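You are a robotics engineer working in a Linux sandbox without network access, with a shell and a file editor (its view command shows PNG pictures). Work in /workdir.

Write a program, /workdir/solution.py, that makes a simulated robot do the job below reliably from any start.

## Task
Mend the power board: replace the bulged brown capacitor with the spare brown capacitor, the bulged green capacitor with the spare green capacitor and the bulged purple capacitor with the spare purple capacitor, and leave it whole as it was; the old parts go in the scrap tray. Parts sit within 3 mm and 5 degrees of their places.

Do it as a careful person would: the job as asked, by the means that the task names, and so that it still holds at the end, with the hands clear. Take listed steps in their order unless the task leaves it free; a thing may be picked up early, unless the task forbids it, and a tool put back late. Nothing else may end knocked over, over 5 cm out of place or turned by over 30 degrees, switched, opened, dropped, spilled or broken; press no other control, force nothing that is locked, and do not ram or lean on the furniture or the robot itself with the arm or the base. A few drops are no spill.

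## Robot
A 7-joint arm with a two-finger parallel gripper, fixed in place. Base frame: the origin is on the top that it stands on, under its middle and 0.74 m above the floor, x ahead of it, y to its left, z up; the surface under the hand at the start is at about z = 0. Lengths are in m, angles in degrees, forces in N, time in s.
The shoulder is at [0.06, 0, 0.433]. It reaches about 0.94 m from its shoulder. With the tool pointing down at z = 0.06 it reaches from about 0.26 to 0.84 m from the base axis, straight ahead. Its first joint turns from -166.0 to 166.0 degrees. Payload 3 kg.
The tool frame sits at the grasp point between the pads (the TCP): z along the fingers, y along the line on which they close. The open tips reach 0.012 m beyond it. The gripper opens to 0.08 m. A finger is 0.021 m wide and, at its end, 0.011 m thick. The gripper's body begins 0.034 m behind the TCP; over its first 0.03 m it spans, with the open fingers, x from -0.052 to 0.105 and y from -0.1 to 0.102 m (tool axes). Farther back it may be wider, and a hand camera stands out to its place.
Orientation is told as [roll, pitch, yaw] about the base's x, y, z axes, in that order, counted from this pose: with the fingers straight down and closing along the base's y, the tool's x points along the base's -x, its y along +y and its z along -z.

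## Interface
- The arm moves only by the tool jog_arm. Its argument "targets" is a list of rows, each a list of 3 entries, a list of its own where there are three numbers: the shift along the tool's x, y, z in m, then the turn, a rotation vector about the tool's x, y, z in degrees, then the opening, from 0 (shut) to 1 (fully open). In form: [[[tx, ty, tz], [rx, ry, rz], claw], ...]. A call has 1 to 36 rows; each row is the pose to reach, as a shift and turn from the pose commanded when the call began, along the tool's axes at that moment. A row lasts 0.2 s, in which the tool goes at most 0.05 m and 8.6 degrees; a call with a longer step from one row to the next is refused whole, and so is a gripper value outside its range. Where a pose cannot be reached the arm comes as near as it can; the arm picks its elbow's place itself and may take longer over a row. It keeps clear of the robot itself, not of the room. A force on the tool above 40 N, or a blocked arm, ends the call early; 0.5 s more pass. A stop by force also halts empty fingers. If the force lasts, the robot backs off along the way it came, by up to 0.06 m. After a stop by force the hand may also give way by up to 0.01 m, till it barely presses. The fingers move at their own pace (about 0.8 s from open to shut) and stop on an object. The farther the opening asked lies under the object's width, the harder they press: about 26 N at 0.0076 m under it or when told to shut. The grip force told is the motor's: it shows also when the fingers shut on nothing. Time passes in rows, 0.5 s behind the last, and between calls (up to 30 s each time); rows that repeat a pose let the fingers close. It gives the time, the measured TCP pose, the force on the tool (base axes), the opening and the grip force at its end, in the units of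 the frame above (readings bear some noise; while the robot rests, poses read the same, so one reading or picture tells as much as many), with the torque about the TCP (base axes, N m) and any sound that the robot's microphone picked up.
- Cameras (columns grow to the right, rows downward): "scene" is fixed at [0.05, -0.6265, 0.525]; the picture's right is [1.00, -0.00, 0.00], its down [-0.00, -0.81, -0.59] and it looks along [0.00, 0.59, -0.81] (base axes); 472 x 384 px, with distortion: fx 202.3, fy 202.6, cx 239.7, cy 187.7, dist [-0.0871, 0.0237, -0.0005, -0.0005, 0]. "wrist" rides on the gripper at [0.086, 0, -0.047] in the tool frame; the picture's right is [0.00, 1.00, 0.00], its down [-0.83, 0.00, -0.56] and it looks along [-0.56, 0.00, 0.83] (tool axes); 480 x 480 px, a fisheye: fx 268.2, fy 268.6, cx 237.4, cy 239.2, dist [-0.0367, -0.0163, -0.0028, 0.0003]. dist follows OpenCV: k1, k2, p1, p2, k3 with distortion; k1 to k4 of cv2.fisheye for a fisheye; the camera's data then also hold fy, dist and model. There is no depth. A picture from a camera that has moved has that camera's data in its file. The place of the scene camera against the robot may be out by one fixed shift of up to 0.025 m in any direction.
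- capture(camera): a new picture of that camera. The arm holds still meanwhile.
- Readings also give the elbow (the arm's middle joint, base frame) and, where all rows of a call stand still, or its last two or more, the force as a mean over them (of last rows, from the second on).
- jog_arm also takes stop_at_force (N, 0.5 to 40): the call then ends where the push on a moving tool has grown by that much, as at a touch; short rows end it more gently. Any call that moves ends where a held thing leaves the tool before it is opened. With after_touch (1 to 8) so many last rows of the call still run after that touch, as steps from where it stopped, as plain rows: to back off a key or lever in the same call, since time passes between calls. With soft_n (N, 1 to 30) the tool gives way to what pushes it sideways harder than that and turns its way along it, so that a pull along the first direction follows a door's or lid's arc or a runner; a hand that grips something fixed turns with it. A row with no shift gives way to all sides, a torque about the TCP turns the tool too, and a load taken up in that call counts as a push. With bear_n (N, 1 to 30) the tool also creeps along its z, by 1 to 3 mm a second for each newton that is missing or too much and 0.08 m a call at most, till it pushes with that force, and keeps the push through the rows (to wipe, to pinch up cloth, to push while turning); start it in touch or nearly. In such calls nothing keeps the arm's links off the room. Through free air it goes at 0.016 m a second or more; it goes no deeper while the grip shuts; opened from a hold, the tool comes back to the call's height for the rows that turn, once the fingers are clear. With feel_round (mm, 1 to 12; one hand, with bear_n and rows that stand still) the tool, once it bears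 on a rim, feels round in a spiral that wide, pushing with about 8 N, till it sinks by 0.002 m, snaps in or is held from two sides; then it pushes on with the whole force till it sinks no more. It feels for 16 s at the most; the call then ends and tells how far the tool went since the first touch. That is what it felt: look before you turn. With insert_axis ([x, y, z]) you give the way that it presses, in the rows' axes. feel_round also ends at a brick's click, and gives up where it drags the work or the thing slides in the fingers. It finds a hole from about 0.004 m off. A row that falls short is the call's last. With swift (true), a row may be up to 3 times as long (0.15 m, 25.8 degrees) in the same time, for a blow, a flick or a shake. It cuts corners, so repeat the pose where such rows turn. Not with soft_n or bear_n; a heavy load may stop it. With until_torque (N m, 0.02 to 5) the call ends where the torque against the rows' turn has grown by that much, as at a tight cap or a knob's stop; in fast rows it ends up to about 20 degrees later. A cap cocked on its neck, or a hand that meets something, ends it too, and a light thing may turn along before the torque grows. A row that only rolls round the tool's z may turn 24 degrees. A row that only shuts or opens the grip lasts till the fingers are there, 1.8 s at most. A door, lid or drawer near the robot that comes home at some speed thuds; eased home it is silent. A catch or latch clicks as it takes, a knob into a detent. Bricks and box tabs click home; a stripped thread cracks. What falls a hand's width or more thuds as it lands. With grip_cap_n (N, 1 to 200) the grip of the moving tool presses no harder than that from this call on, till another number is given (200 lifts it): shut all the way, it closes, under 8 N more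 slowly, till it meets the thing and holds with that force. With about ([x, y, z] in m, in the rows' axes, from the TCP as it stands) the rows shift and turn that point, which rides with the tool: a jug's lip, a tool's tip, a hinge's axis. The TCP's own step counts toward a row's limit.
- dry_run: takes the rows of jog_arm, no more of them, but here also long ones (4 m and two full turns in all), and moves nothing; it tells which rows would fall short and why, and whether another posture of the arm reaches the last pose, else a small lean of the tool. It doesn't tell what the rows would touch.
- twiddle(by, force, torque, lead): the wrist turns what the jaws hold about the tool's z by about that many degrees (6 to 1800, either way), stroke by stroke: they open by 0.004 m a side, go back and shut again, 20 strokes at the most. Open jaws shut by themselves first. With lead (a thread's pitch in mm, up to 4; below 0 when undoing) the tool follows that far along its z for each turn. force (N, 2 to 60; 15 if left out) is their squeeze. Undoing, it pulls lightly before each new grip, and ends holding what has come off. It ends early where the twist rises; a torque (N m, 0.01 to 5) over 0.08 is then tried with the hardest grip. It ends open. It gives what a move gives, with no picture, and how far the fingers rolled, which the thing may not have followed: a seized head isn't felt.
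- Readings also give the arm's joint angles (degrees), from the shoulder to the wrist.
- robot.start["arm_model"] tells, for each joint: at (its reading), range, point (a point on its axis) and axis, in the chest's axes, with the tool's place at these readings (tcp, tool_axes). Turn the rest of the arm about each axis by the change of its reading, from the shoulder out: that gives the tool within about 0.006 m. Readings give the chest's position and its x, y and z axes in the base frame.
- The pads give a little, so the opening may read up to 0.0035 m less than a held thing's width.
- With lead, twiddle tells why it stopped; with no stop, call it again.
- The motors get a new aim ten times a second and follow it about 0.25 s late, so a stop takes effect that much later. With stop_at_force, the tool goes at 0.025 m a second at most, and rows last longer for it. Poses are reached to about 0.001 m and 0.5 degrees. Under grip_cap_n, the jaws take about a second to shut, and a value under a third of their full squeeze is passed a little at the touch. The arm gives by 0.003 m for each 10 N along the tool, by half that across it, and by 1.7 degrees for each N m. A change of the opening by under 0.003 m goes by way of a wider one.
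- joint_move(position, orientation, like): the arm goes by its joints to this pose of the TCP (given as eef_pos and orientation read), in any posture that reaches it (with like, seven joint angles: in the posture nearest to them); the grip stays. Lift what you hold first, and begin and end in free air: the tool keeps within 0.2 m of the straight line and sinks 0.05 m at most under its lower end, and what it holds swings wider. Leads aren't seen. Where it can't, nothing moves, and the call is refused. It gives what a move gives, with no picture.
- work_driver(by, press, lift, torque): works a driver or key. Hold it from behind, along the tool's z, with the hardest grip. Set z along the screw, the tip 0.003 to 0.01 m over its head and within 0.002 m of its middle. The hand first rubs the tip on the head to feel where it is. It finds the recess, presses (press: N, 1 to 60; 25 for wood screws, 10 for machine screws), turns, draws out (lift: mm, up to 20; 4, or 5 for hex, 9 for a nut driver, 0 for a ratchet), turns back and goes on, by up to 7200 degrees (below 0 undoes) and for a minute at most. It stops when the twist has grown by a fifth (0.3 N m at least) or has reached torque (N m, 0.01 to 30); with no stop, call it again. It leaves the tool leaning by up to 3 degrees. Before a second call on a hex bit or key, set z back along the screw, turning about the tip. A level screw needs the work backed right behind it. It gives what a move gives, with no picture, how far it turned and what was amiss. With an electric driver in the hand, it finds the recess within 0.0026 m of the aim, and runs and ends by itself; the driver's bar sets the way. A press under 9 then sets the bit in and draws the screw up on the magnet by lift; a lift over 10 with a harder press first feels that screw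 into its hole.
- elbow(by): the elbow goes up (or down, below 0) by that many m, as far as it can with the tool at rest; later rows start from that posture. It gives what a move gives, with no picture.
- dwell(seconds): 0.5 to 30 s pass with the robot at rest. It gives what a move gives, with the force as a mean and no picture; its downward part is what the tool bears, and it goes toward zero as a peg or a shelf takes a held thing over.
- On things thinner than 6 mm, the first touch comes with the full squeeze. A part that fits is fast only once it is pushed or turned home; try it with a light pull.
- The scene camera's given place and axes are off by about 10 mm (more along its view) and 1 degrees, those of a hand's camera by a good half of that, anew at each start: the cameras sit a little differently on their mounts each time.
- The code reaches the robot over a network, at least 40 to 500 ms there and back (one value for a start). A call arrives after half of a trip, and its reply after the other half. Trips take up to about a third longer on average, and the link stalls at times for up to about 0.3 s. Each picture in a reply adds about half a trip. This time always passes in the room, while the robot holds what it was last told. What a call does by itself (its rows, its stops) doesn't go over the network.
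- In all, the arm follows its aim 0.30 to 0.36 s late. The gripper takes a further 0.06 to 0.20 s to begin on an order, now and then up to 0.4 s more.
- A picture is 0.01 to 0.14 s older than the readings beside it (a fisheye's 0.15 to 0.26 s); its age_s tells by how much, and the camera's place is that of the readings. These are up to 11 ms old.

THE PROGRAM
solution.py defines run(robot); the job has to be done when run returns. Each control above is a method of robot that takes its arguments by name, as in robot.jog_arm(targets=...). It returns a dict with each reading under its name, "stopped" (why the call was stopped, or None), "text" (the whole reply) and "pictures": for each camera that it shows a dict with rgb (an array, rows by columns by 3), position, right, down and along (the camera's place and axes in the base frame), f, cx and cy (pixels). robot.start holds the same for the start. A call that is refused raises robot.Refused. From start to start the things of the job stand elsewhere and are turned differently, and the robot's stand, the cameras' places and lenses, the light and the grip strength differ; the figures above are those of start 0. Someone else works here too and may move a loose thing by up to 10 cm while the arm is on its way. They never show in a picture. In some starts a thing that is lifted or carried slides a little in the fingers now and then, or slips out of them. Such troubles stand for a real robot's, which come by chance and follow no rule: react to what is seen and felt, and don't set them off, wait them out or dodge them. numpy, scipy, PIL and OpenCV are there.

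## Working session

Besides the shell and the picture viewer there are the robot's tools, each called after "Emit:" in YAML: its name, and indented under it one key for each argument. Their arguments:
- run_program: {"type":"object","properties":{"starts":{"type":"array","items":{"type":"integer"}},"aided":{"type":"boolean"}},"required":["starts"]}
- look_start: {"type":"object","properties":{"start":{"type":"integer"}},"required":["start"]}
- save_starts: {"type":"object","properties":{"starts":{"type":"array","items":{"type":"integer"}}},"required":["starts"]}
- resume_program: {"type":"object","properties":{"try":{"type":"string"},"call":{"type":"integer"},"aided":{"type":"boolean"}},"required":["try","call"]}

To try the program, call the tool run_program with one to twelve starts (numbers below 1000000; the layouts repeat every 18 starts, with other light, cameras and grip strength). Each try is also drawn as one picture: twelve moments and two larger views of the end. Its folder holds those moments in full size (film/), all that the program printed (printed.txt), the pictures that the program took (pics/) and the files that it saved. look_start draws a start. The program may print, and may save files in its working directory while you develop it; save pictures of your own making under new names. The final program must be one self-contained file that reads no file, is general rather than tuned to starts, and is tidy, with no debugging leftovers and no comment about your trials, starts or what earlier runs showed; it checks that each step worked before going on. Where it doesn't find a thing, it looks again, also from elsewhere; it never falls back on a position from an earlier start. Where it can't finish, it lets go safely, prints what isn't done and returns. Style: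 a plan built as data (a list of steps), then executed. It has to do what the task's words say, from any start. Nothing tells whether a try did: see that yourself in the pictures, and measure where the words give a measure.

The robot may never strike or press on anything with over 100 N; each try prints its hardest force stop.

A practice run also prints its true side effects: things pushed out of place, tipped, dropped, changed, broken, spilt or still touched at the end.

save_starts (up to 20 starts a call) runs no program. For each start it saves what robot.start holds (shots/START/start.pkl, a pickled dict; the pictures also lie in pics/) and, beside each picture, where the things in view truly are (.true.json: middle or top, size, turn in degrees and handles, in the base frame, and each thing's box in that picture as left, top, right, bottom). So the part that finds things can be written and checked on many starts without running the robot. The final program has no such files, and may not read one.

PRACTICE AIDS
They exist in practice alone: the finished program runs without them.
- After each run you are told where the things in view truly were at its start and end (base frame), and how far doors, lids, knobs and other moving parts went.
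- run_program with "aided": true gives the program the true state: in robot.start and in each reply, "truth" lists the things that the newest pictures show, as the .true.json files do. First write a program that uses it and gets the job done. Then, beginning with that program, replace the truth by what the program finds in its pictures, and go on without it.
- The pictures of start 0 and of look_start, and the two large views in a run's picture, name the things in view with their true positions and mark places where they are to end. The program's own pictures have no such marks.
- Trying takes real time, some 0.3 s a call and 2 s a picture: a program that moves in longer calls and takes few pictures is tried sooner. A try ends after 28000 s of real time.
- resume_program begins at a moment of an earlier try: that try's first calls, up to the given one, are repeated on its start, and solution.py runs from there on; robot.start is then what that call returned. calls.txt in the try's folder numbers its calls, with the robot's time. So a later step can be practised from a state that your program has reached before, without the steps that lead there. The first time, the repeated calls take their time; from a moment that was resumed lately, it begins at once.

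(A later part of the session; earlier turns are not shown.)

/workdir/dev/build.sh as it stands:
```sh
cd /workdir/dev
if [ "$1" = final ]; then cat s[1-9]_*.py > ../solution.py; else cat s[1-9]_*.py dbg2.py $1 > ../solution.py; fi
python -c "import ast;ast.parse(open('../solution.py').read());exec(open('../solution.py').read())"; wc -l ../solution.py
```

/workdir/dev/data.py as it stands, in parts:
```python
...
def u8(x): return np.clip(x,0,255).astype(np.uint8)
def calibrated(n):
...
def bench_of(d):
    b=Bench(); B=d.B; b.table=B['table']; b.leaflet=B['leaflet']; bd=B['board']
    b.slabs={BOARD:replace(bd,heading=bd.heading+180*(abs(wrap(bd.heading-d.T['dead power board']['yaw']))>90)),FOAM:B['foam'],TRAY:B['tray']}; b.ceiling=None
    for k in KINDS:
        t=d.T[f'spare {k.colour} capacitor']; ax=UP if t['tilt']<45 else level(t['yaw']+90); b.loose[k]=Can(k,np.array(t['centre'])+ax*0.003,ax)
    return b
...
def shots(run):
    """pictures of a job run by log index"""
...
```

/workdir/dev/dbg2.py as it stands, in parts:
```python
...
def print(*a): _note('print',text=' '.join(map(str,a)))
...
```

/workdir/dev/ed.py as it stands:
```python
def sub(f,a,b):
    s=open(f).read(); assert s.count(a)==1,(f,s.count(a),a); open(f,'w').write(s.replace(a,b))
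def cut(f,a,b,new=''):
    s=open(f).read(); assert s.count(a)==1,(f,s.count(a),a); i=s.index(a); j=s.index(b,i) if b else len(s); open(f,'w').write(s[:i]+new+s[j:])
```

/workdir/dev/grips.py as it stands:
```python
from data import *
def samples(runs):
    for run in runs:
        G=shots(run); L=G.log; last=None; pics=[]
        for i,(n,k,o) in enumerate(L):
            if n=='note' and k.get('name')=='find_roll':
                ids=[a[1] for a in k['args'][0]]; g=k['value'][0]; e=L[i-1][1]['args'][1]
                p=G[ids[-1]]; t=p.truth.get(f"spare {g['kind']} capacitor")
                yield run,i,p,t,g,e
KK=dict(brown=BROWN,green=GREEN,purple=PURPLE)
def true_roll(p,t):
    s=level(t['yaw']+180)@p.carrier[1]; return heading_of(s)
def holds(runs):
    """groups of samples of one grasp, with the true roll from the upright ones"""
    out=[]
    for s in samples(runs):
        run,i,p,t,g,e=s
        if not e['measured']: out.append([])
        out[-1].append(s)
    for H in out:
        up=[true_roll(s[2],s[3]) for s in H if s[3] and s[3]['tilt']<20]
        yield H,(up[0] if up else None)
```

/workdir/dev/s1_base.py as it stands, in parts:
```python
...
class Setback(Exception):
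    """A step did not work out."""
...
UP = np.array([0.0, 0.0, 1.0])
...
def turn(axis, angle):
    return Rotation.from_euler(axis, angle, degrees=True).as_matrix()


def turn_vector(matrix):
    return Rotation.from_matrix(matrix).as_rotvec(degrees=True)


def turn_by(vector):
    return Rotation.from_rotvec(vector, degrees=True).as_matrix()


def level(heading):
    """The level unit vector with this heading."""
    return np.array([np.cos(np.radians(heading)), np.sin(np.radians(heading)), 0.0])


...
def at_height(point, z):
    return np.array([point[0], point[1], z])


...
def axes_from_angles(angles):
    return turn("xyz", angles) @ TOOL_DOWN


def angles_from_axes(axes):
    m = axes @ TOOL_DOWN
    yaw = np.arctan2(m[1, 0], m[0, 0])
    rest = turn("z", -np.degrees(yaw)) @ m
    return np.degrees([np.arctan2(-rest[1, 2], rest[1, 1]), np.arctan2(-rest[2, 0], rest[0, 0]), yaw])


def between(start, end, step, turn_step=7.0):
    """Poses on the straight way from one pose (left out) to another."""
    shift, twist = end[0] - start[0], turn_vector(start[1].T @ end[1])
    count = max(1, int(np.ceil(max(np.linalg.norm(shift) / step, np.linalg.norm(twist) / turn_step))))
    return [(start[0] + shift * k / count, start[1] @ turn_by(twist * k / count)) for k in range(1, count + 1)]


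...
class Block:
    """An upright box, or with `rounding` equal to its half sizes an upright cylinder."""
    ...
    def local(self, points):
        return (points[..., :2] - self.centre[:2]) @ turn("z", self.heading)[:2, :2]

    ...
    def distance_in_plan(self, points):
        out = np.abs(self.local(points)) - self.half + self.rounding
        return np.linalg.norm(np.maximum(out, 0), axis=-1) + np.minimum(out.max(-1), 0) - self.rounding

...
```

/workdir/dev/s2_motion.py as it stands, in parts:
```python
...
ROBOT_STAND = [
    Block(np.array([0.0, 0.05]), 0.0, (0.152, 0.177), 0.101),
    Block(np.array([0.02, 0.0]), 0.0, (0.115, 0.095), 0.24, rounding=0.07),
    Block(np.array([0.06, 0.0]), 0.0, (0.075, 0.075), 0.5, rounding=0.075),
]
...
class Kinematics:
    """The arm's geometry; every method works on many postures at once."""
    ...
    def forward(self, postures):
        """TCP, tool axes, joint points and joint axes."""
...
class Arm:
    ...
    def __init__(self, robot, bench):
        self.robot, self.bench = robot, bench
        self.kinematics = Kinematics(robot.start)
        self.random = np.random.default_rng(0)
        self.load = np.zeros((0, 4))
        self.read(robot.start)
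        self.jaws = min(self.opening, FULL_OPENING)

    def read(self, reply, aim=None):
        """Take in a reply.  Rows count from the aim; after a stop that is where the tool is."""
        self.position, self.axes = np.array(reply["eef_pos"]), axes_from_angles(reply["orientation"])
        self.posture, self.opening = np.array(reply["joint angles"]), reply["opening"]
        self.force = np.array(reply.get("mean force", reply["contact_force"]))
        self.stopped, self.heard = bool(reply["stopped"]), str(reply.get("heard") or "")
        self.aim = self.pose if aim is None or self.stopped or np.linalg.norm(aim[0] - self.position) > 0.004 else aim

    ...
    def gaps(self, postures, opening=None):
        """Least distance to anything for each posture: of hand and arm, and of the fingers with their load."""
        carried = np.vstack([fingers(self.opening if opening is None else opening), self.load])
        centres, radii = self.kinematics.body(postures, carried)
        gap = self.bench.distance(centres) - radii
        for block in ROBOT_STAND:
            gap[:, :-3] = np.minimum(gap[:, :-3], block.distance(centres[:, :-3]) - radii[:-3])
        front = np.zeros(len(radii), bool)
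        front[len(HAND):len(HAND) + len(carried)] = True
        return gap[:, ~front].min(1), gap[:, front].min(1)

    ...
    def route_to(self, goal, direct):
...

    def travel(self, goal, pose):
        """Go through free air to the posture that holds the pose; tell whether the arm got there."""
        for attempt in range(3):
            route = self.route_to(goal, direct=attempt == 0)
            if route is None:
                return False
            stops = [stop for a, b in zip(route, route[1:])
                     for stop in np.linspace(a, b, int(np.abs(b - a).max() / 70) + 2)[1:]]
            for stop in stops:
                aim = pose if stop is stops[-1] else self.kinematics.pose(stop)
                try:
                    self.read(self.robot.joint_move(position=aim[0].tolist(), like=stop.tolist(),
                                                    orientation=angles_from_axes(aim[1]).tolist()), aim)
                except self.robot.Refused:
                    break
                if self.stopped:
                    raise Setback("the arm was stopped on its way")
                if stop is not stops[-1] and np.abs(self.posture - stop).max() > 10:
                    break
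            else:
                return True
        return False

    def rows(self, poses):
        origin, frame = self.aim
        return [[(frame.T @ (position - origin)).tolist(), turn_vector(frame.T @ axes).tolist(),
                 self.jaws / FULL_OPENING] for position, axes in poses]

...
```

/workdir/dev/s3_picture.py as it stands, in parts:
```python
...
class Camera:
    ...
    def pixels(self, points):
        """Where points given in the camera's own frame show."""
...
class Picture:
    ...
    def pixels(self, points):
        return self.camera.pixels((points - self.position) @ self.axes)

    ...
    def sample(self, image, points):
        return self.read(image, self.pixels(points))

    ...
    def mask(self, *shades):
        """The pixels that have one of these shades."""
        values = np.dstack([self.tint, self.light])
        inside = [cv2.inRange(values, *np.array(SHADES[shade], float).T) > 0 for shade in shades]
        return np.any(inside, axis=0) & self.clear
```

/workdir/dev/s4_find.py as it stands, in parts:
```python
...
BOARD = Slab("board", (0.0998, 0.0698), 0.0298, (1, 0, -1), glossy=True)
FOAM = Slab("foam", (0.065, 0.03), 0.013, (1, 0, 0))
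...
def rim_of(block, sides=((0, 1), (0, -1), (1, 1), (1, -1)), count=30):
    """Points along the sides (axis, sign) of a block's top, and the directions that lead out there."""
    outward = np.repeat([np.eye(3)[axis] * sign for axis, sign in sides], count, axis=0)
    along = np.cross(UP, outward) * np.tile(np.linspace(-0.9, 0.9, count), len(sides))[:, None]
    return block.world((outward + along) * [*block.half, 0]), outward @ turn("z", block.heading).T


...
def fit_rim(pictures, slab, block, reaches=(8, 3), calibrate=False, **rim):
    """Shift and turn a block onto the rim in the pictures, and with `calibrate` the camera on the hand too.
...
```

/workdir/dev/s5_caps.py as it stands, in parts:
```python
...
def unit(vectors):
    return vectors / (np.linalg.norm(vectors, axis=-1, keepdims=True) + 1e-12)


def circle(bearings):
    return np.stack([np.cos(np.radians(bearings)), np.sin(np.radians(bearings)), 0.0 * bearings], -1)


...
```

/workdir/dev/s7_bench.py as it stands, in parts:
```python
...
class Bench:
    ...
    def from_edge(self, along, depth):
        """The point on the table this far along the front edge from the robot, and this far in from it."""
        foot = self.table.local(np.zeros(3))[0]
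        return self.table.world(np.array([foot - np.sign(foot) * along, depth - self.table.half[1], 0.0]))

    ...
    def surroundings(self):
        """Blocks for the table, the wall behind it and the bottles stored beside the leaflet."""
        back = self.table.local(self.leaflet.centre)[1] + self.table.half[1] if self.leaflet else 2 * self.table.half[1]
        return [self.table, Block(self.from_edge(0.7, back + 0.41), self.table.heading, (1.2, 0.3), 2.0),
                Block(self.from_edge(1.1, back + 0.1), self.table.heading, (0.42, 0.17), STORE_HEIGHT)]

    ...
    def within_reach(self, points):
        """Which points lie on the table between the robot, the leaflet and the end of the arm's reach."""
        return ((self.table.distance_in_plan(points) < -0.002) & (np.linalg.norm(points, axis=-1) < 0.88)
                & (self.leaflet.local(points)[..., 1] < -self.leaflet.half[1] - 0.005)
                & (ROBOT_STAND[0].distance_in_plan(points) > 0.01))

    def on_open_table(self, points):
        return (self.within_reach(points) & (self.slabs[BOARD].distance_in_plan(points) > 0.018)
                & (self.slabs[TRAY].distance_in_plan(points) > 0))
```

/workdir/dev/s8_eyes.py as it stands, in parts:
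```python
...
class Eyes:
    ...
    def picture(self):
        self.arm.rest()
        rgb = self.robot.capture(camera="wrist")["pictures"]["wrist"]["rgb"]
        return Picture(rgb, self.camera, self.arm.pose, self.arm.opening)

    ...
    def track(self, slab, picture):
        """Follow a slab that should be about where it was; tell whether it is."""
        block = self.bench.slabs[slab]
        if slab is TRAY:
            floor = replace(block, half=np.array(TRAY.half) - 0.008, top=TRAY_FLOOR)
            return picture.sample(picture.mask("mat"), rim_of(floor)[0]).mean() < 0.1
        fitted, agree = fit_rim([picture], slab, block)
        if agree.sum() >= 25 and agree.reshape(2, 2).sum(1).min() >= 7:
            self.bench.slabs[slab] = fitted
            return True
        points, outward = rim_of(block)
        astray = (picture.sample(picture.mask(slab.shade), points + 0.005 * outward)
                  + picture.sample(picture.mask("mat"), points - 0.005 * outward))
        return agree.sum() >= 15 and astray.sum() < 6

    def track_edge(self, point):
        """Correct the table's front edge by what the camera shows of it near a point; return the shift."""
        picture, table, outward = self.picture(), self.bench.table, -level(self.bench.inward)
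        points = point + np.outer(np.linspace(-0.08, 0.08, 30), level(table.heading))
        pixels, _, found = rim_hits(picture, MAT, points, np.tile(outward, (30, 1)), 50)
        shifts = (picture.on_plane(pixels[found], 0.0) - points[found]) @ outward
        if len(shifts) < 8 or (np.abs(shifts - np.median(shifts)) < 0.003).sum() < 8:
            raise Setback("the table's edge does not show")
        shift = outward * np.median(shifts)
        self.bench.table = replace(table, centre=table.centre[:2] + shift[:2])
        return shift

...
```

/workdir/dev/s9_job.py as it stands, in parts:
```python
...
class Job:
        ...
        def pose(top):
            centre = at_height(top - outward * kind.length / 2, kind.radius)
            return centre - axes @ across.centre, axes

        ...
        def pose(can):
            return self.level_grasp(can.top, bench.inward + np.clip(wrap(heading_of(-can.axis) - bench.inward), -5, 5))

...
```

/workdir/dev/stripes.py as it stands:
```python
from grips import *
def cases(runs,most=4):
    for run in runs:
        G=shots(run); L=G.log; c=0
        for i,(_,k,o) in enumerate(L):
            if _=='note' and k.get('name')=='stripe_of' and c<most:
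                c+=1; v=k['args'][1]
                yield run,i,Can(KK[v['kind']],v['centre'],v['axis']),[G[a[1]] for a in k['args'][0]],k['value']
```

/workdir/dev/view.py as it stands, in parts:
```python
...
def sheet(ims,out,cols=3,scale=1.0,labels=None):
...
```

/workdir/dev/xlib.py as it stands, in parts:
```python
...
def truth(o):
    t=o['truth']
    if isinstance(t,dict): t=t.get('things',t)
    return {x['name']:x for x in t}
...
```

View /workdir/v/a.png

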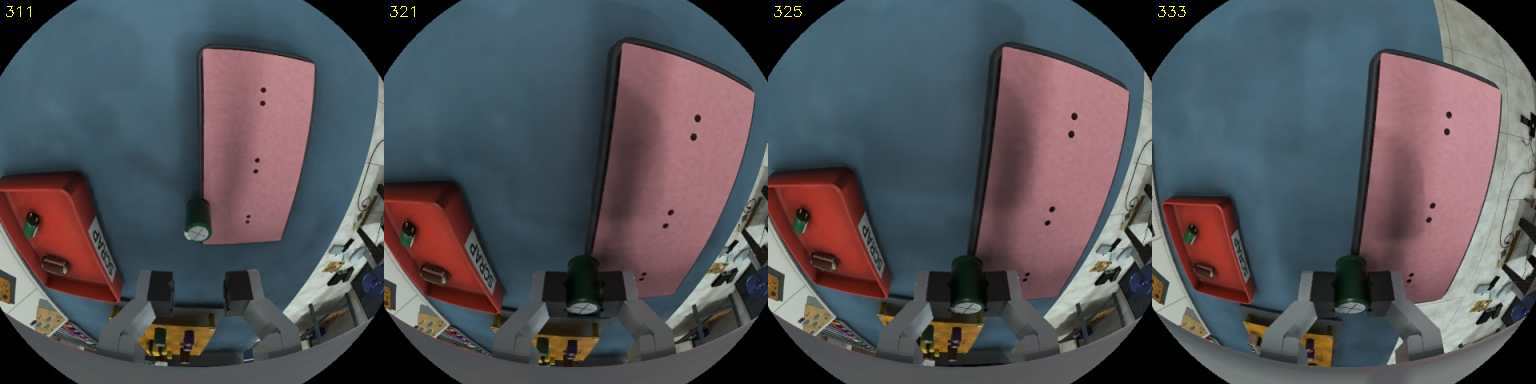

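```bash
cd /workdir/dev && grep -n -E "^(239|24[0-3]) " ../runs/029_start9/calls.txt; cat > x2.py <<'EOF'

def run(robot):
    import builtins
    P=builtins.print
    st=robot.start; pose=(np.array(st['eef_pos']),axes_from_angles(st['orientation'])); aim=[pose]; last=[st]
    def go(goal,jaw=0.0,**k):
        o,f=aim[0]; poses=between(aim[0],goal,0.004,4)
        r=robot.jog_arm(targets=[[(f.T@(p-o)).tolist(),turn_vector(f.T@a).tolist(),jaw] for p,a in poses],**k); aim[0]=poses[-1]; last[0]=r; return r
    def see(tag):
        T={t['name']:t for t in robot.capture(camera='wrist')['truth']}
        P(tag,[(T[n]['centre'],T[n]['yaw'],T[n]['tilt']) for n in ('spare green capacitor','spares tray') if n in T],last[0]['contact_force'],last[0]['torque'],last[0]['opening'],last[0]['stopped'])
    inward=level(DIR); pivot=at_height(pose[0],0.013)+inward*0.008
    if TURN:
        go(pose,0.3); pose=(pose[0],turn('z',TURN)@pose[1]); go(pose,0.3); go(pose,0.0)
    def at(rise,t):
        R=turn_by(np.cross(UP,inward)*t); return pivot+rise*UP+R@(pose[0]-pivot),R@pose[1]
    for t in (6,12,18,26): go(at(0,t)); see(f'tilt {t}')
    for z in (0.003,0.008,0.015): go(at(z,26)); see(f'up {z}')
    go(at(0.02,0)); see('straight')
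DIR,TURN=2,-90
EOF
sh build.sh x2.py
```

```text
239:239 368.3 s jog_arm
240:240 370.6 s jog_arm
241:241 372.0 s jog_arm
242:242 374.5 s jog_arm
243:243 376.1 s jog_arm
1915 ../solution.py
```

Emit:
resume_program:
  try: "029_start9"
  call: 241
  aided: true

```text
start 9: the program ran to its end; ended at 391 s after 19 calls; force stops 0; side effects: rc new green is still touched; picture: runs/030_start9/film.png
truly, at the start (base frame, m): dead power board middle [0.3, 0.088, 0.031], turned -4.0 degrees; spare brown capacitor middle [0.506, 0.004, 0.009], turned -36.0 degrees; spare green capacitor middle [0.576, 0.04, 0.023], turned -70.0 degrees; spare purple capacitor middle [0.457, -0.018, 0.006], turned -90.0 degrees; bulged brown capacitor middle [0.268, 0.054, 0.045], turned -4.0 degrees; bulged green capacitor middle [0.346, 0.086, 0.041], turned -4.0 degrees; bulged purple capacitor middle [0.377, 0.046, 0.039], turned -4.0 degrees; scrap top [0.525, 0.175, 0.004], turned 0.0 degrees; spares tray middle [0.607, 0.006, 0.007], turned 2.0 degrees
truly, at the end (base frame, m): dead power board middle [0.3, 0.088, 0.031], turned -4.0 degrees; spare brown capacitor middle [0.268, 0.054, 0.043], turned -4.0 degrees; spare green capacitor middle [0.576, 0.041, 0.043], turned -70.0 degrees; spare purple capacitor middle [0.457, -0.018, 0.006], turned -90.0 degrees; bulged brown capacitor middle [0.52, 0.198, 0.013], turned 166.0 degrees; bulged green capacitor middle [0.572, 0.174, 0.012], turned 45.0 degrees; bulged purple capacitor middle [0.377, 0.046, 0.039], turned -4.0 degrees; scrap top [0.525, 0.175, 0.004], turned 0.0 degrees; spares tray middle [0.606, 0.005, 0.007], turned 0.0 degrees; scrap tray middle [0.525, 0.175, 0.014], turned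 0.0 degrees; dust blower middle [0.735, 0.313, 0.059], turned 180.0 degrees; repair leaflet middle [0.475, 0.378, 0.133], turned -5.0 degrees; swab tube middle [0.805, 0.313, 0.047], turned 0.0 degrees; yellow screen cloth middle [0.949, 0.051, 0.019]; screen spray middle [0.8, 0.383, 0.062], turned 0.0 degrees
tilt 6 [([0.577, 0.041, 0.023], -70.0, 6), ([0.606, 0.006, 0.007], 2.0, 0)] [0.5, -0.6, 0.3] [-0.06, -0.08, 0.01] 0.0149 None
tilt 12 [([0.578, 0.042, 0.024], -70.0, 12), ([0.606, 0.007, 0.007], 2.0, 0)] [0.7, 1.0, 0.0] [-0.01, -0.13, 0.03] 0.0149 None
tilt 18 [([0.58, 0.041, 0.024], -71.0, 18), ([0.606, 0.006, 0.007], 2.0, 0)] [1.0, 0.8, 0.3] [-0.03, -0.16, 0.05] 0.0149 None
tilt 26 [([0.581, 0.041, 0.025], -71.0, 25), ([0.606, 0.006, 0.007], 1.0, 0)] [-0.4, -0.8, 1.3] [-0.02, -0.18, 0.07] 0.015 None
up 0.003 [([0.581, 0.042, 0.028], -71.0, 26), ([0.607, 0.007, 0.009], 2.0, 2)] [0.8, 0.4, 0.7] [-0.03, -0.02, 0.02] 0.0149 None
up 0.008 [([0.581, 0.042, 0.033], -71.0, 26), ([0.606, 0.007, 0.011], 1.0, 5)] [0.2, -0.9, -1.3] [0.04, 0.0, -0.02] 0.0149 None
up 0.015 [([0.581, 0.042, 0.04], -71.0, 26), ([0.606, 0.005, 0.007], 0.0, 0)] [0.0, -0.6, -1.2] [-0.05, -0.01, 0.01] 0.0149 None
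straight [([0.576, 0.041, 0.043], -70.0, 1), ([0.606, 0.005, 0.007], 0.0, 0)] [0.1, -0.6, -0.9] [0.0, 0.01, -0.02] 0.0149 None
```

```bash
cd /workdir/dev && sed -i 's/^DIR,TURN=.*/DIR,TURN=182,0/; s/for t in (6,12,18,26)/for t in (10,20,30,36,42)/; s/at(z,26)/at(z,42)/' x2.py && sh build.sh x2.py
```

```text
1915 ../solution.py
```

Emit:
resume_program:
  try: "029_start9"
  call: 241
  aided: true

```text
start 9: the program ran to its end; ended at 385 s after 18 calls; force stops 0; side effects: rc new green is still touched; picture: runs/031_start9/film.png
truly, at the start (base frame, m): dead power board middle [0.3, 0.088, 0.031], turned -4.0 degrees; spare brown capacitor middle [0.506, 0.004, 0.009], turned -36.0 degrees; spare green capacitor middle [0.576, 0.04, 0.023], turned -70.0 degrees; spare purple capacitor middle [0.457, -0.018, 0.006], turned -90.0 degrees; bulged brown capacitor middle [0.268, 0.054, 0.045], turned -4.0 degrees; bulged green capacitor middle [0.346, 0.086, 0.041], turned -4.0 degrees; bulged purple capacitor middle [0.377, 0.046, 0.039], turned -4.0 degrees; scrap top [0.525, 0.175, 0.004], turned 0.0 degrees; spares tray middle [0.607, 0.006, 0.007], turned 2.0 degrees
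truly, at the end (base frame, m): dead power board middle [0.3, 0.088, 0.031], turned -4.0 degrees; spare brown capacitor middle [0.268, 0.054, 0.043], turned -4.0 degrees; spare green capacitor middle [0.581, 0.041, 0.04], turned -69.0 degrees; spare purple capacitor middle [0.457, -0.018, 0.006], turned -90.0 degrees; bulged brown capacitor middle [0.52, 0.198, 0.013], turned 166.0 degrees; bulged green capacitor middle [0.572, 0.174, 0.012], turned 45.0 degrees; bulged purple capacitor middle [0.377, 0.046, 0.039], turned -4.0 degrees; scrap top [0.525, 0.175, 0.004], turned 0.0 degrees; spares tray middle [0.604, 0.007, 0.018], turned 3.0 degrees; scrap tray middle [0.525, 0.175, 0.014], turned 0.0 degrees; repair leaflet middle [0.475, 0.378, 0.133], turned -5.0 degrees; yellow screen cloth middle [0.949, 0.051, 0.019]
tilt 10 [([0.573, 0.041, 0.023], -69.0, 4), ([0.605, 0.007, 0.007], 3.0, 0)] [-0.7, 0.2, 0.3] [-0.06, 0.07, -0.04] 0.0149 None
tilt 20 [([0.571, 0.041, 0.024], -67.0, 9), ([0.605, 0.008, 0.007], 4.0, 1)] [-0.4, 0.5, 0.7] [-0.06, 0.11, 0.02] 0.015 None
tilt 30 [([0.568, 0.041, 0.024], -66.0, 11), ([0.604, 0.009, 0.007], 6.0, 0)] [-1.1, 1.2, -1.2] [-0.08, -0.02, -0.06] 0.015 None
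tilt 36 [([0.568, 0.041, 0.024], -66.0, 11), ([0.604, 0.009, 0.007], 6.0, 0)] [-0.3, 0.4, -1.2] [-0.05, 0.02, 0.0] 0.015 None
tilt 42 [([0.568, 0.041, 0.024], -66.0, 11), ([0.604, 0.009, 0.007], 6.0, 0)] [0.2, 0.2, -0.7] [-0.06, 0.02, -0.03] 0.015 None
up 0.003 [([0.569, 0.04, 0.027], -66.0, 11), ([0.605, 0.008, 0.008], 6.0, 2)] [-0.1, 0.6, -0.3] [0.03, 0.02, -0.02] 0.015 None
up 0.008 [([0.57, 0.041, 0.031], -66.0, 11), ([0.605, 0.009, 0.011], 5.0, 4)] [-0.5, -1.0, -2.3] [0.06, 0.05, 0.0] 0.015 None
up 0.015 [([0.572, 0.041, 0.038], -66.0, 11), ([0.606, 0.008, 0.017], 4.0, 5)] [0.2, 0.7, -0.8] [0.07, 0.06, -0.01] 0.015 None
straight [([0.581, 0.041, 0.04], -69.0, 31), ([0.604, 0.007, 0.018], 3.0, 8)] [-0.6, 0.6, -1.2] [-0.03, -0.06, 0.04] 0.015 None
```

```bash
cd /workdir/dev && cat > t.py <<'EOF'
from grips import *
import glob
for run in sorted(glob.glob('../runs/029_*')):
    L=log(run.split('/')[-1]); K=Kinematics(L[0][2]); last=L[0][2]; seen=set(); okmax=[0,0]
    for i,(n,k,o) in enumerate(L):
        if n=='joint_move':
            a,b=np.array(last['joint angles']),np.array(k['like']); P=K.forward(np.linspace(a,b,30))[0]
            dip=min(P[0,2],P[-1,2])-P[:,2].min(); d=unit(P[-1]-P[0]); dev=np.linalg.norm(np.cross(P-P[0],d),axis=1).max()
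            if isinstance(o,str):
                key=tuple(np.round(a/5))+tuple(np.round(b/20))
                if key not in seen and len(seen)<6: seen.add(key); print(run[-8:],i,'REF',np.round(a),np.round(b),'dip',round(dip,3),'dev',round(dev,3),'op',last['opening'])
            else: okmax=np.maximum(okmax,[dip,dev])
        if isinstance(o,dict) and 'joint angles' in o: last=o
    print(run,'ok max',okmax)
G=shots('029_start2'); ims=[]; lab=[]
from stripes import cases
for run,i,can,pics,v in cases(['029_start2'],2):
    for p in pics:
        c=np.round(p.pixels(can.centre)).astype(int); im=cv2.resize(u8(p.rgb*1.5)[c[1]-50:c[1]+50,c[0]-50:c[0]+50],None,fx=3.6,fy=3.6,interpolation=cv2.INTER_CUBIC)
        q=(p.pixels(can.centre+v*can.kind.radius)-c+50)*3.6; cv2.circle(im,tuple(int(x) for x in q),3,(255,0,0),1); ims.append(im); lab.append(i)
for i in (228,278,288,442):
    p=G[i]; ims.append(cv2.resize(u8(p.rgb*1.2)[230:410,150:330],None,fx=2,fy=2,interpolation=cv2.INTER_CUBIC)); lab.append(i); print(i,[(t['centre'],t['yaw'],t['tilt']) for n,t in p.truth.items() if n in('spares tray','spare brown capacitor')],p.carrier[0])
sheet(ims,'../v/a.png',4,1,lab)
EOF
python t.py
```

```text
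../runs/029_start12 ok max [0.014 0.042]
9_start2 241 REF [ -12.    7.   -2.  141. -116.    8.   47.] [ -24.   22.    1.  159. -143.    2.   39.] dip 0.0 dev 0.03 op 0.0169
9_start2 243 REF [ -13.    8.   -7.  154. -114.    2.   26.] [ -24.   22.    1.  159. -143.    2.   39.] dip 0.0 dev 0.009 op 0.0169
9_start2 246 REF [ -13.    7.  -13.  164. -103.    0.    3.] [ -29.   22.    4.  160. -138.    3.   32.] dip 0.0 dev 0.003 op 0.0169
9_start2 247 REF [ -13.    7.  -13.  164. -103.    0.    3.] [ -4.   4. -23. 171. -80.   1. -25.] dip 0.0 dev 0.001 op 0.0169
9_start2 248 REF [ -13.    7.  -13.  164. -103.    0.    3.] [ -32.   22.    5.  161. -136.    4.   29.] dip 0.0 dev 0.004 op 0.0169
9_start2 249 REF [ -13.    7.  -13.  164. -103.    0.    3.] [-10.   4. -19. 172. -88.   1. -18.] dip 0.0 dev 0.0 op 0.0169
../runs/029_start2 ok max [0.012 0.047]
9_start5 261 REF [ -1.  27.  28. 142. 138. -19. -93.] [   8.   33.   14.  128.   69.    4. -127.] dip 0.008 dev 0.021 op 0.0146
9_start5 406 REF [  24.   27.  -26.  143. -137.  -17. -152.] [  21.   30.  -12.  135.  -71.    2. -132.] dip 0.004 dev 0.01 op 0.0122
../runs/029_start5 ok max [0.011 0.039]
9_start6 120 REF [  50.   21.  -41.  157. -117.  -15.    0.] [ 33.  27. -20. 140. -58.   4. -37.] dip 0.002 dev 0.01 op 0.0169
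9_start6 121 REF [  50.   21.  -41.  157. -117.  -15.    0.] [ 28.  22. -14. 143. -54.   7. -43.] dip 0.006 dev 0.014 op 0.0169
9_start6 124 REF [  50.   21.  -41.  157. -117.  -15.    0.] [ 34.  28. -21. 141. -58.   2.   9.] dip 0.0 dev 0.009 op 0.0169
9_start6 125 REF [  50.   21.  -41.  157. -117.  -15.    0.] [ 28.  22. -14. 143. -54.   7.   2.] dip 0.006 dev 0.014 op 0.0169
9_start6 128 REF [  50.   21.  -41.  157. -117.  -15.    0.] [ 32.  28. -19. 141. -61.   2.  33.] dip 0.0 dev 0.008 op 0.0169
9_start6 129 REF [  50.   21.  -41.  157. -117.  -15.    0.] [ 25.  23. -12. 142. -55.   7.  25.] dip 0.007 dev 0.014 op 0.0169
../runs/029_start6 ok max [0.009 0.045]
9_start7 267 REF [ -8.  22.  -7. 150. -68.   4. -90.] [  -2.   15.  -16.  162. -134.   -6.  -22.] dip 0.0 dev 0.013 op 0.017
9_start7 293 REF [   6.   14.  -22.  161. -139.   -7. -106.] [  -5.   15.  -12.  162. -141.   -2. -151.] dip 0.0 dev 0.0 op 0.0225
9_start7 553 REF [  9.  35. -22.  88. -56.  34. -93.] [  21.   19.  -47.  115. -110.    0. -113.] dip 0.0 dev 0.027 op 0.0115
9_start7 556 REF [  10.   21.  -26.  115.  -72.   10. -165.] [   6.   22.  -37.  129. -107.   -9. -168.] dip 0.0 dev 0.014 op 0.0115
9_start7 559 REF [  -6.   15.  -18.  130.  -68.    7. -208.] [  -2.   17.  -34.  138. -105.   -9. -189.] dip 0.0 dev 0.008 op 0.0115
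9_start7 564 REF [-33.  24.   8. 144.  69.  -2. -89.] [-39.  29.  15. 148. 117.  -8. -54.] dip 0.0 dev 0.013 op 0.0115
../runs/029_start7 ok max [0.012 0.043]
9_start9 27 REF [ 103.   28.  -38.  152.  103.   10. -129.] [ 139.   33.  -52.  169.  126.   -7. -193.] dip 0.0 dev 0.013 op 0.0798
9_start9 29 REF [  90.   14.  -19.  163.  100.  -16. -156.] [ 139.   33.  -52.  169.  126.   -7. -193.] dip 0.011 dev 0.022 op 0.0798
9_start9 31 REF [  89.   12.  -17.  164.  114.  -24. -184.] [ 139.   33.  -52.  169.  126.   -7. -193.] dip 0.014 dev 0.016 op 0.0798
9_start9 214 REF [ 10. -15.  -6. 155. -98.   6.  85.] [  26.   -9.  -12.  143. -164.  -33.  119.] dip 0.0 dev 0.048 op 0.0171
9_start9 473 REF [  18.   32.  -19.  139. -137.  -15. -171.] [  18.   33.   -9.  135.  -69.   -0. -166.] dip 0.003 dev 0.011 op 0.0122
../runs/029_start9 ok max [0.027 0.049]
228 [([0.26, -0.172, 0.049], 0.0, 90), ([0.552, -0.136, 0.007], 6.0, 0)] [ 0.26  -0.185  0.053]
278 [([0.552, -0.138, 0.048], -84.0, 1), ([0.552, -0.136, 0.007], 6.0, 0)] [ 0.553 -0.141  0.061]
288 [([0.551, -0.137, 0.048], -84.0, 2), ([0.552, -0.136, 0.007], 6.0, 0)] [ 0.552 -0.141  0.061]
442 [([0.257, -0.17, 0.048], -173.0, 90), ([0.552, -0.137, 0.007], 6.0, 0)] [ 0.257 -0.184  0.052]
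```

View /workdir/v/a.png

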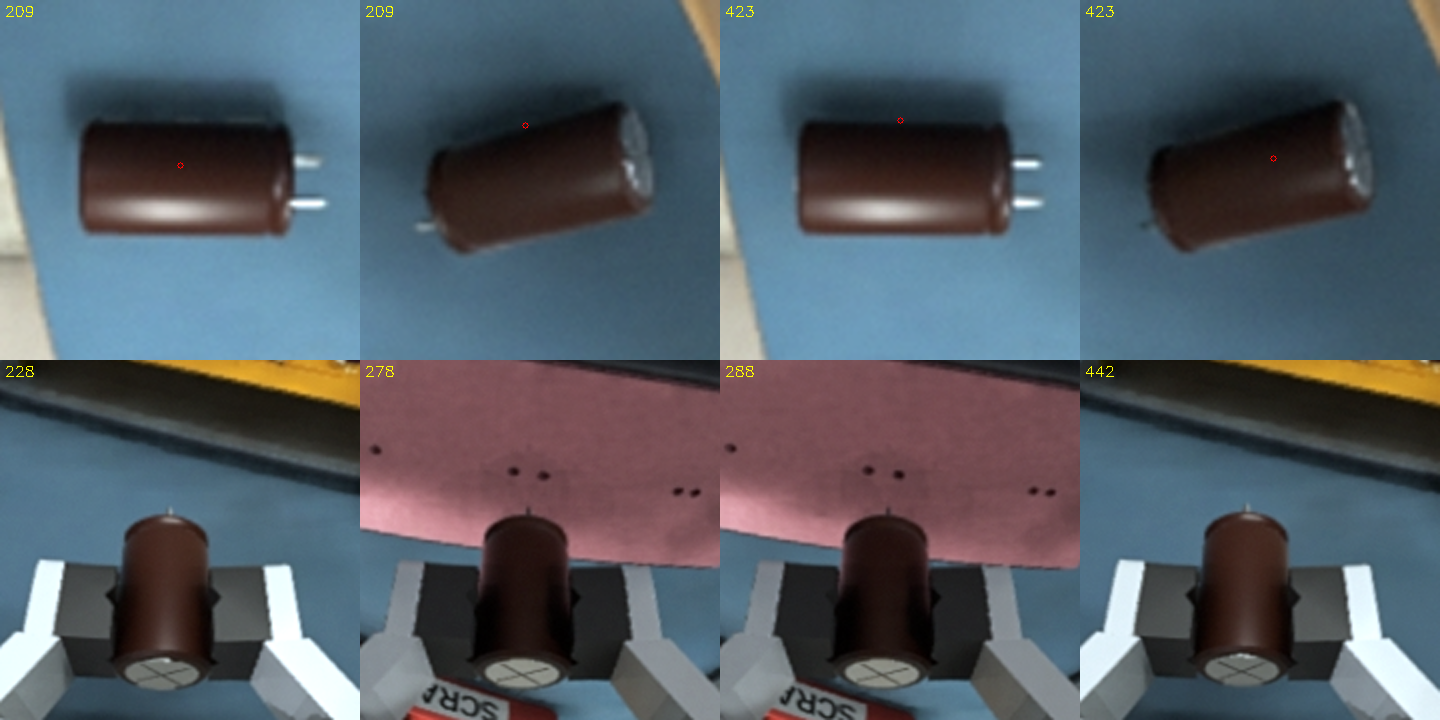

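```bash
cd /workdir/dev && cat > t.py <<'EOF'
from grips import *
import glob
R=[]
for run in sorted(glob.glob('../runs/029_*')):
    L=log(run.split('/')[-1]); K=Kinematics(L[0][2]); last=L[0][2]; seen=set()
    for i,(n,k,o) in enumerate(L):
        if n=='joint_move':
            a,b=np.array(last['joint angles']),np.array(k['like']); Q=np.linspace(a,b,30); tcp,tool,pts,ax=K.forward(Q)
            J=np.concatenate([np.cross(ax,tcp[:,None]-pts),0.2*ax],2); sv=np.linalg.svd(J,compute_uv=False)[:,-1]
            key=tuple(np.round(a/5))+tuple(np.round(b/20))
            if key not in seen: seen.add(key); R.append((isinstance(o,str),sv[-1],sv.min(),a,b,run[-7:],i,0 if isinstance(o,str) else np.abs(np.array(o['joint angles'])-b).max()))
        if isinstance(o,dict) and 'joint angles' in o: last=o
print(len(R),sum(r[0] for r in R))
print('ref sv',np.sort([r[1] for r in R if r[0]])); print('ok sv',np.percentile([r[1] for r in R if not r[0]],[0,2,5,10,25,50]))
for r in sorted(R,key=lambda r:abs(r[4][4])):
    if abs(r[4][5])<8 and 40<abs(r[4][4])<112: print('REF' if r[0] else '   ',round(r[1],3),np.round(r[3]).astype(int),np.round(r[4]).astype(int),round(r[7]))
EOF
python t.py
```

```text
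598 33
ref sv [0.008 0.01  0.014 0.015 0.018 0.018 0.019 0.02  0.02  0.024 0.025 0.029 0.029 0.029 0.03  0.031 0.031 0.031 0.031 0.032 0.032 0.033 0.033 0.034 0.035 0.035 0.035 0.035
 0.035 0.043 0.043 0.043 0.05 ]
ok sv [0.004 0.012 0.015 0.019 0.031 0.05 ]
    0.016 [-29  28   8 149   0  48 -15] [-10   7  17 170 -41   4 -30] 1
    0.023 [-34  32  11 141   3  52 -16] [-30  12  25 165 -43   6 -37] 4
    0.04 [ 16  38   0 121   3  26  14] [-13  34   1 145 -45   1 -37] 1
    0.039 [ -2  28   0 146  -1  11  -1] [  9  26   0 150  46   7  33] 2
    0.039 [  0  28   1 143 -79  17 -57] [ -6  30   0 143 -46   5 -95] 1
    0.035 [ -64   24   -2  159 -111    4   44] [-53  23  -6 158 -49   7  13] 1
REF 0.035 [  50   21  -41  157 -117  -15    0] [ 28  22 -14 143 -54   7   2] 0
REF 0.034 [  50   21  -41  157 -117  -15    0] [ 28  22 -14 143 -54   7 -43] 0
REF 0.035 [  50   21  -41  157 -117  -15    0] [ 25  23 -12 142 -55   7  25] 0
REF 0.035 [  50   21  -41  157 -117  -15    0] [ 25  23 -11 142 -55   8 -20] 0
    0.033 [  10   26  -11  141 -104   -5 -177] [   6   26   -3  139  -55    5 -173] 0
    0.036 [ 16  34   1 132 -22  13 -97] [ -18   35    5  144  -55    3 -139] 1
REF 0.035 [  50   21  -41  157 -117  -15    0] [ 23  23 -10 142 -55   8 -20] 0
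REF 0.035 [  50   21  -41  157 -117  -15    0] [ 23  23 -10 142 -56   8  25] 0
    0.03 [  8  26  -2 140 -28  45 -13] [-15  24   0 156 -56   5  -4] 1
REF 0.033 [  50   21  -41  157 -117  -15    0] [ 26  22 -13 144 -57   7 -63] 0
    0.019 [ -4  26   3 141 -29  13 -70] [  -2   15    5  164  -58    2 -132] 2
REF 0.03 [  50   21  -41  157 -117  -15    0] [ 34  28 -21 141 -58   2   9] 0
REF 0.033 [  50   21  -41  157 -117  -15    0] [ 33  27 -20 140 -58   4 -37] 0
    0.021 [-43  38   3 138 -12  54  -6] [-30  18   8 161 -59   2 -13] 2
REF 0.029 [  50   21  -41  157 -117  -15    0] [ 32  28 -19 141 -61   2  33] 0
REF 0.029 [  50   21  -41  157 -117  -15    0] [ 32  28 -19 141 -61   2 -12] 0
    0.017 [ -4  32  -6 129  10  19 -31] [ 21  15  -3 165  61   1 -45] 3
    0.031 [  16   30  -12  138  -99   -6 -172] [  10   28   -1  138  -62    5 -175] 0
    0.035 [   6   29   17  135  102   -6 -108] [  14   30    7  130   62    7 -119] 2
REF 0.029 [  50   21  -41  157 -117  -15    0] [ 31  28 -18 141 -62   2 -56] 0
    0.031 [  20   27  -16  140 -101   -7 -146] [  13   26   -3  137  -62    5 -142] 1
    0.015 [ -31   26    8  143  -18   12 -106] [ -6  16 -11 164 -63  -2 -90] 1
    0.025 [ 20  36   1 128 -20  15 -96] [ -18   33   -2  147  -64   -1 -133] 2
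    0.029 [ 20  19  -8 159 103   5  89] [ 22  18 -11 156  65   8  81] 1
    0.018 [-10  34  -2 137  55  48 -41] [ 24  17  -1 162  65   1 -98] 2
    0.023 [   0   26  -12  141 -108   -9 -158] [  -6   24    1  143  -66    1 -156] 1
    0.029 [  6  32  -1 132 -29  47 -15] [-15  28   0 148 -67   5 -39] 1
    0.03 [   3   12  -15  110  -47   22 -194] [  -3   15  -20  130  -67    6 -209] 2
    0.019 [-33  24   8 144  69  -2 -89] [-30  22   4 152  67  -1 -45] 1
    0.028 [  56   19  -22  116   20   40 -116] [  93   15  -40  141   67    7 -159] 4
REF 0.024 [  18   32  -19  139 -137  -15 -171] [  18   33   -9  135  -69    0 -166] 0
REF 0.031 [ -1  27  28 142 138 -19 -93] [   8   33   14  128   69    4 -127] 0
    0.025 [ -16   28    3  137   -6   15 -155] [ -9  22  -7 149 -70   4 -89] 2
REF 0.025 [  24   27  -26  143 -137  -17 -152] [  21   30  -12  135  -71    2 -132] 0
    0.026 [   8   25   -1  149 -121   30   -9] [-12  30   0 145 -71   3 -76] 2
    0.018 [ -23   20   -1  139   26    5 -128] [-31  25   7 143  71  -2 -91] 3
    0.025 [-24  25  21 157 -92   9  92] [-26  17  25 162 -72   7  74] 1
    0.022 [  -4   20  -11  116   22   35 -115] [  20   19  -21  136   75    2 -158] 4
    0.018 [ -8  22  -7 150 -68   4 -90] [-10  13  -7 162 -76   2 -81] 1
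    0.019 [-14  28  -1 148 -65   5 -40] [  0  17  -3 161 -77   2 -57] 0
REF 0.014 [ -13    7  -13  164 -103    0    3] [ -4   4 -23 171 -80   1 -25] 0
REF 0.018 [   2   27  -21  139 -148  -18 -163] [  -1   28   -6  137  -82   -1 -139] 0
    0.009 [ 88  36 -45 159 145   9 -58] [ 33  20  -9 164  82  -5  -9] 1
    0.015 [ -72   18    5  159 -113  -14 -168] [ -61   15    5  160  -82    0 -115] 1
    0.017 [-28  11  24 165 -39   6 -40] [-12  26   3 154 -84   1  -1] 3
    0.026 [-11  36   5 139 -30   6 -30] [-25  34   6 145 -84   6 -98] 1
    0.018 [-46  12  23 163 -39   8 -46] [-31  25   2 154 -85   1  -6] 1
    0.016 [-45  12  15 159  32  14 -34] [-48  15  22 156  87   0 -62] 1
    0.015 [ 34  21 -10 164  81  -5  -8] [  8  26   2 154  88  -1 -20] 1
REF 0.015 [ -13    7  -13  164 -103    0    3] [-10   4 -19 172 -88   1 -18] 0
    0.011 [  46   13   -5  128   45   23 -132] [  72   12  -16  141   91   -4 -168] 2
    0.021 [-12  34   1 146 -44   1 -39] [ -26   33    3  148  -91    3 -103] 1
    0.018 [-15  24   0 156 -55   5  -5] [ -1  23  -3 156 -92   1   2] 1
    0.019 [ 10 -15  -6 155 -98   6  85] [  5  -3  -5 162 -92   3  45] 2
    0.013 [  -4   15    7  164  -59    2 -131] [  5  24  -5 156 -93  -2 -99] 1
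    0.028 [-107   42   29  148 -134    0   26] [-83  36  19 150 -93   8 -43] 2
    0.015 [ -9   7  16 170 -40   4 -31] [  4  24  -3 156 -94   0  17] 1
    0.022 [  7  26   1 151  45   7  34] [ 20  24  -1 154  94   4  67] 2
    0.012 [-29  18   8 161 -56   2 -15] [-20  26  -4 153 -95  -3  21] 2
    0.004 [ 80  19  -1 148 137   2  37] [ 31   9  53 159  97  -7  79] 3
    0.017 [  91   20  -78  146 -145  -33   34] [ 58  20 -56 143 -98   0  25] 3
    0.027 [ -72   23   35  157 -147  -17 -148] [-46  17  23 156 -98   7 -99] 1
    0.024 [-11  25   2 155 -82   1  -4] [ -2  22  -2 155 -98   5 -66] 1
    0.025 [ -6 -20   1 168 -33  44  53] [ 10 -15  -6 155 -99   6  86] 1
    0.011 [  18   32  -19  139 -137  -15 -171] [  14   30  -10  138  -99   -5 -173] 2
    0.014 [ 21  19 -11 162 142   2 -87] [ 10  25   4 155 100  -2 -67] 1
    0.018 [ 21  17   1 163  63   0 -96] [  25   25    0  154  100    1 -131] 2
    0.01 [  24   27  -26  143 -137  -17 -152] [  19   26  -14  140 -100   -6 -147] 2
    0.01 [ -1  27  28 142 138 -19 -93] [   6   28   17  136  100   -6 -106] 2
    0.011 [  -8   20    3  152 -134  -18 -156] [   1   16    3  156 -101   -3 -107] 2
    0.023 [ 28  21   1 158 142   0 100] [ 29  21  -3 155 101   4  97] 1
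    0.016 [ 28  11  -4 160 -59  14 -53] [  39   14  -18  157 -101    0 -102] 2
    0.014 [ 17  15   0 165  61   0 -45] [ 15  24   4 155 101  -2 -84] 2
    0.025 [-28  25   0 155 -83   1  -6] [ -21   22   -2  156 -102    6  -67] 1
    0.015 [ 34  14 -10 155 -59  14 -54] [  42   17  -19  151 -102   -1 -102] 3
    0.015 [ -13    8   -7  154 -114    2   26] [  -9    7  -16  164 -103    0    3] 3
    0.011 [  13   25  -17  143 -152  -16 -183] [   9   26  -11  141 -103   -5 -178] 1
    0.024 [ 19  21  -4 161 141   2  96] [ 20  19  -8 159 103   5  89] 0
    0.026 [  3  23  -1 157 -89   2  13] [  10   21   -3  158 -103    7  -54] 1
    0.023 [-20  26  -4 155 -89  -2  15] [ -14   22   -4  156 -106    3  -52] 1
    0.016 [ 20  11   0 161 -71  14 -65] [  33   14  -15  158 -107    0 -121] 4
    0.027 [  6  24  -6 155 -95  -2 -96] [  15   20   -6  157 -109    6 -143] 0
    0.018 [ -6  16 -11 164 -62  -2 -90] [ -14   25   -5  153 -110   -1  -45] 1
REF 0.02 [  9  35 -22  88 -56  34 -93] [  21   19  -47  115 -110    0 -113] 0
    0.024 [-57  24  -1 156 -58  21  22] [ -63   25   -3  159 -111    4   45] 1
```

```bash
cd /workdir/dev && cat > t.py <<'EOF'
from ed import *
cut('s2_motion.py','    def travel(self, goal, pose):','    def rows(self','''    def swing(self, posture, pose=None, splits=2):
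        """One straight joint motion, in halves if the robot refuses it whole; tell whether it was made."""
        aim = pose or self.kinematics.pose(posture)
        try:
            self.read(self.robot.joint_move(position=aim[0].tolist(), orientation=angles_from_axes(aim[1]).tolist(),
                                            like=posture.tolist()), aim)
        except self.robot.Refused:
            return (splits > 0 and self.swing((self.posture + posture) / 2, None, splits - 1)
                    and (self.stopped or self.swing(posture, aim, splits - 1)))
        return True

    def travel(self, goal, pose):
        """Go through free air to the posture that holds the pose; tell whether the arm got there."""
        for attempt in range(3):
            route = self.route_to(goal, direct=attempt == 0)
            if route is None:
                return False
            stops = [stop for a, b in zip(route, route[1:])
                     for stop in np.linspace(a, b, int(np.abs(b - a).max() / 70) + 2)[1:]]
            for stop in stops:
                before, last = self.posture, stop is stops[-1]
                if not self.swing(stop, pose if last else None):
                    break
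                if self.stopped:
                    self.blocked.append(self.posture)
                    self.swing(before)
                    raise Setback("the arm was stopped on its way")
                if last:
                    return True
                if np.abs(self.posture - stop).max() > 10:
                    break
        return False

''')
sub('s2_motion.py','''        self.load = np.zeros((0, 4))
''','''        self.load = np.zeros((0, 4))  # spheres (tool frame) that cover what is held
        self.blocked = []             # postures in which the arm met something
''')
sub('s2_motion.py','''        front = np.zeros(len(radii), bool)
''','''        for posture in self.blocked:
            gap[:, 0] = np.minimum(gap[:, 0], (np.abs(postures - posture)[:, :4].max(1) - 4) / 500)
        front = np.zeros(len(radii), bool)
''')
cut('s8_eyes.py','        fitted, agree = fit_rim([picture], slab, block)','    def track_edge','''        fitted, agree = fit_rim([picture], slab, block)
        if agree.reshape(2, 2).sum(1).min() >= 7:
            block = fitted
        points, outward = rim_of(block)
        astray = (picture.sample(picture.mask(slab.shade), points + 0.007 * outward)
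                  + picture.sample(picture.mask("mat"), points - 0.005 * outward))
        self.last = agree, astray.sum()
        there = agree.sum() >= 15 and astray.sum() < 8
        if there:
            self.bench.slabs[slab] = block
        return there

''')
sub('s7_bench.py','''        """Blocks for the table, the wall behind it and the bottles stored beside the leaflet."""''','''        """Blocks for the table, the wall behind it, the door behind the robot and the bottles beside the leaflet."""''')
sub('s7_bench.py','''                Block(self.from_edge(1.1, back + 0.1)''','''                Block(self.from_edge(-0.5, back + 0.2), self.table.heading, (0.5, 0.3), 2.0),
                Block(self.from_edge(1.1, back + 0.1)''')
cut('s7_bench.py','        return ((self.table.distance_in_plan(points) < -0.002)','    def on_open_table','''        ahead = points @ unit(self.from_edge(1.0, 0.0) - self.from_edge(0.0, 0.0))
        return ((self.table.distance_in_plan(points) < -0.002) & (ahead > 0.14) & (np.linalg.norm(points, axis=-1) < 0.88)
                & (self.leaflet.local(points)[..., 1] < -self.leaflet.half[1] - 0.005)
                & (ROBOT_STAND[0].distance_in_plan(points) > 0.01))

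''')
EOF
python t.py; cat > t.py <<'EOF'
from grips import *
class E(Eyes):
    def __init__(s,b): s.bench=b
for run in ('029_start2','029_start5','029_start7','029_start9'):
    G=shots(run); L=G.log; d=calibrated(int(run[-1])); b=bench_of(d); e=E(b)
    for slab in (BOARD,FOAM):
        blk=b.slabs[slab]; out=[]
        for i in G.ids:
            p=G[i]
            if i>60 and blk.distance_in_plan(p.carrier[0])<0.01 and p.carrier[0][2]<0.2:
                b.slabs[slab]=blk; r=e.track(slab,p); out.append(f"{'' if r else 'F%d:'%i}{e.last[0].sum()}/{e.last[1]:.0f}")
        b.slabs[slab]=blk
        print(run,slab.shade,' '.join(out))
for n in range(18):
    d=calibrated(n); b=bench_of(d); u=unit(b.from_edge(1.0,0.0)-b.from_edge(0.0,0.0)); dep=lambda p:b.table.local(np.array(p))[1]+b.table.half[1]
    print(n,'robot depth',round(dep([0,0,0]),2),'leaflet',round(dep(b.leaflet.centre),2),[(round(c.centre@u,2),round(dep(c.centre),2)) for c in b.loose.values()])
EOF
python t.py | sed 's/np.float64//g'
```

```text
029_start2 board 78/0 75/1 73/0 37/0 80/0 89/1 52/0 63/0 72/0 73/3 72/0 61/0 49/0 58/0 65/0 41/2 82/0 47/0 77/8 103/0 105/0 93/0
029_start2 foam 47/0 56/0 61/0 60/0 61/0 59/0 61/0 60/0 60/0 60/0 60/0 66/0 60/0 89/0 90/0
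029_start5 board 69/0 67/5 86/0 82/0 85/0 77/0 53/0 52/0 92/0 75/2 91/0 57/0 52/0 56/0 68/0 46/5 78/0 50/0 96/0 105/0 88/0
029_start5 foam 
029_start7 board 72/0 74/2 74/3 46/1 77/0 89/0 51/0 47/0 49/0 34/0 51/0 68/0 43/0 51/0 51/0 36/6 52/0 47/0 105/0 116/0 94/0
029_start7 foam 62/0 58/0 59/0 60/0 60/0 60/0 59/0 55/0 60/0 60/0
029_start9 board 79/0 77/0 83/0 81/0 83/0 84/0 51/0 61/0 63/0 58/0 65/0 62/0 45/0 53/0 59/2 36/7 70/0 47/0 104/0 114/0 95/0
029_start9 foam 91/0 62/0 60/0 F321:60/50 F325:59/60 F333:0/115 F366:4/118 F383:1/79 F412:8/108 F419:1/116
0 robot depth 0.1 leaflet 0.52 [((0.46), (0.08)), ((0.52), (0.19)), ((0.65), (0.16))]
1 robot depth 0.25 leaflet 0.5 [((0.63), (0.02)), ((0.55), (0.07)), ((0.66), (0.08))]
2 robot depth 0.21 leaflet 0.51 [((0.7), (0.12)), ((0.48), (0.06)), ((0.63), (0.15))]
3 robot depth 0.2 leaflet 0.49 [((0.4), (0.09)), ((0.24), (0.01)), ((0.56), (0.03))]
4 robot depth 0.21 leaflet 0.47 [((0.47), (0.29)), ((0.54), (0.02)), ((0.46), (0.02))]
5 robot depth 0.1 leaflet 0.49 [((0.46), (0.09)), ((0.72), (0.17)), ((0.42), (0.06))]
6 robot depth 0.1 leaflet 0.49 [((0.58), (0.18)), ((0.62), (0.03)), ((0.45), (0.01))]
7 robot depth 0.2 leaflet 0.49 [((0.7), (0.16)), ((0.68), (0.02)), ((0.78), (0.2))]
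8 robot depth 0.16 leaflet 0.48 [((0.59), (0.04)), ((0.53), (0.03)), ((0.71), (0.12))]
9 robot depth 0.11 leaflet 0.48 [((0.51), (0.11)), ((0.58), (0.15)), ((0.46), (0.09))]
10 robot depth 0.2 leaflet 0.5 [((0.53), (0.04)), ((0.69), (0.11)), ((0.77), (0.17))]
11 robot depth 0.11 leaflet 0.49 [((0.69), (0.15)), ((0.67), (0.02)), ((0.35), (0.04))]
12 robot depth 0.11 leaflet 0.51 [((0.67), (0.03)), ((0.5), (0.15)), ((0.55), (0.16))]
13 robot depth 0.25 leaflet 0.48 [((0.69), (0.13)), ((0.62), (0.07)), ((0.68), (0.06))]
14 robot depth 0.2 leaflet 0.52 [((0.46), (0.06)), ((0.47), (0.19)), ((0.54), (0.02))]
15 robot depth 0.2 leaflet 0.5 [((0.74), (0.04)), ((0.71), (0.11)), ((0.69), (0.16))]
16 robot depth 0.11 leaflet 0.49 [((0.58), (0.04)), ((0.64), (0.02)), ((0.66), (0.15))]
17 robot depth 0.2 leaflet 0.51 [((0.68), (0.08)), ((0.45), (0.11)), ((0.55), (0.05))]
```

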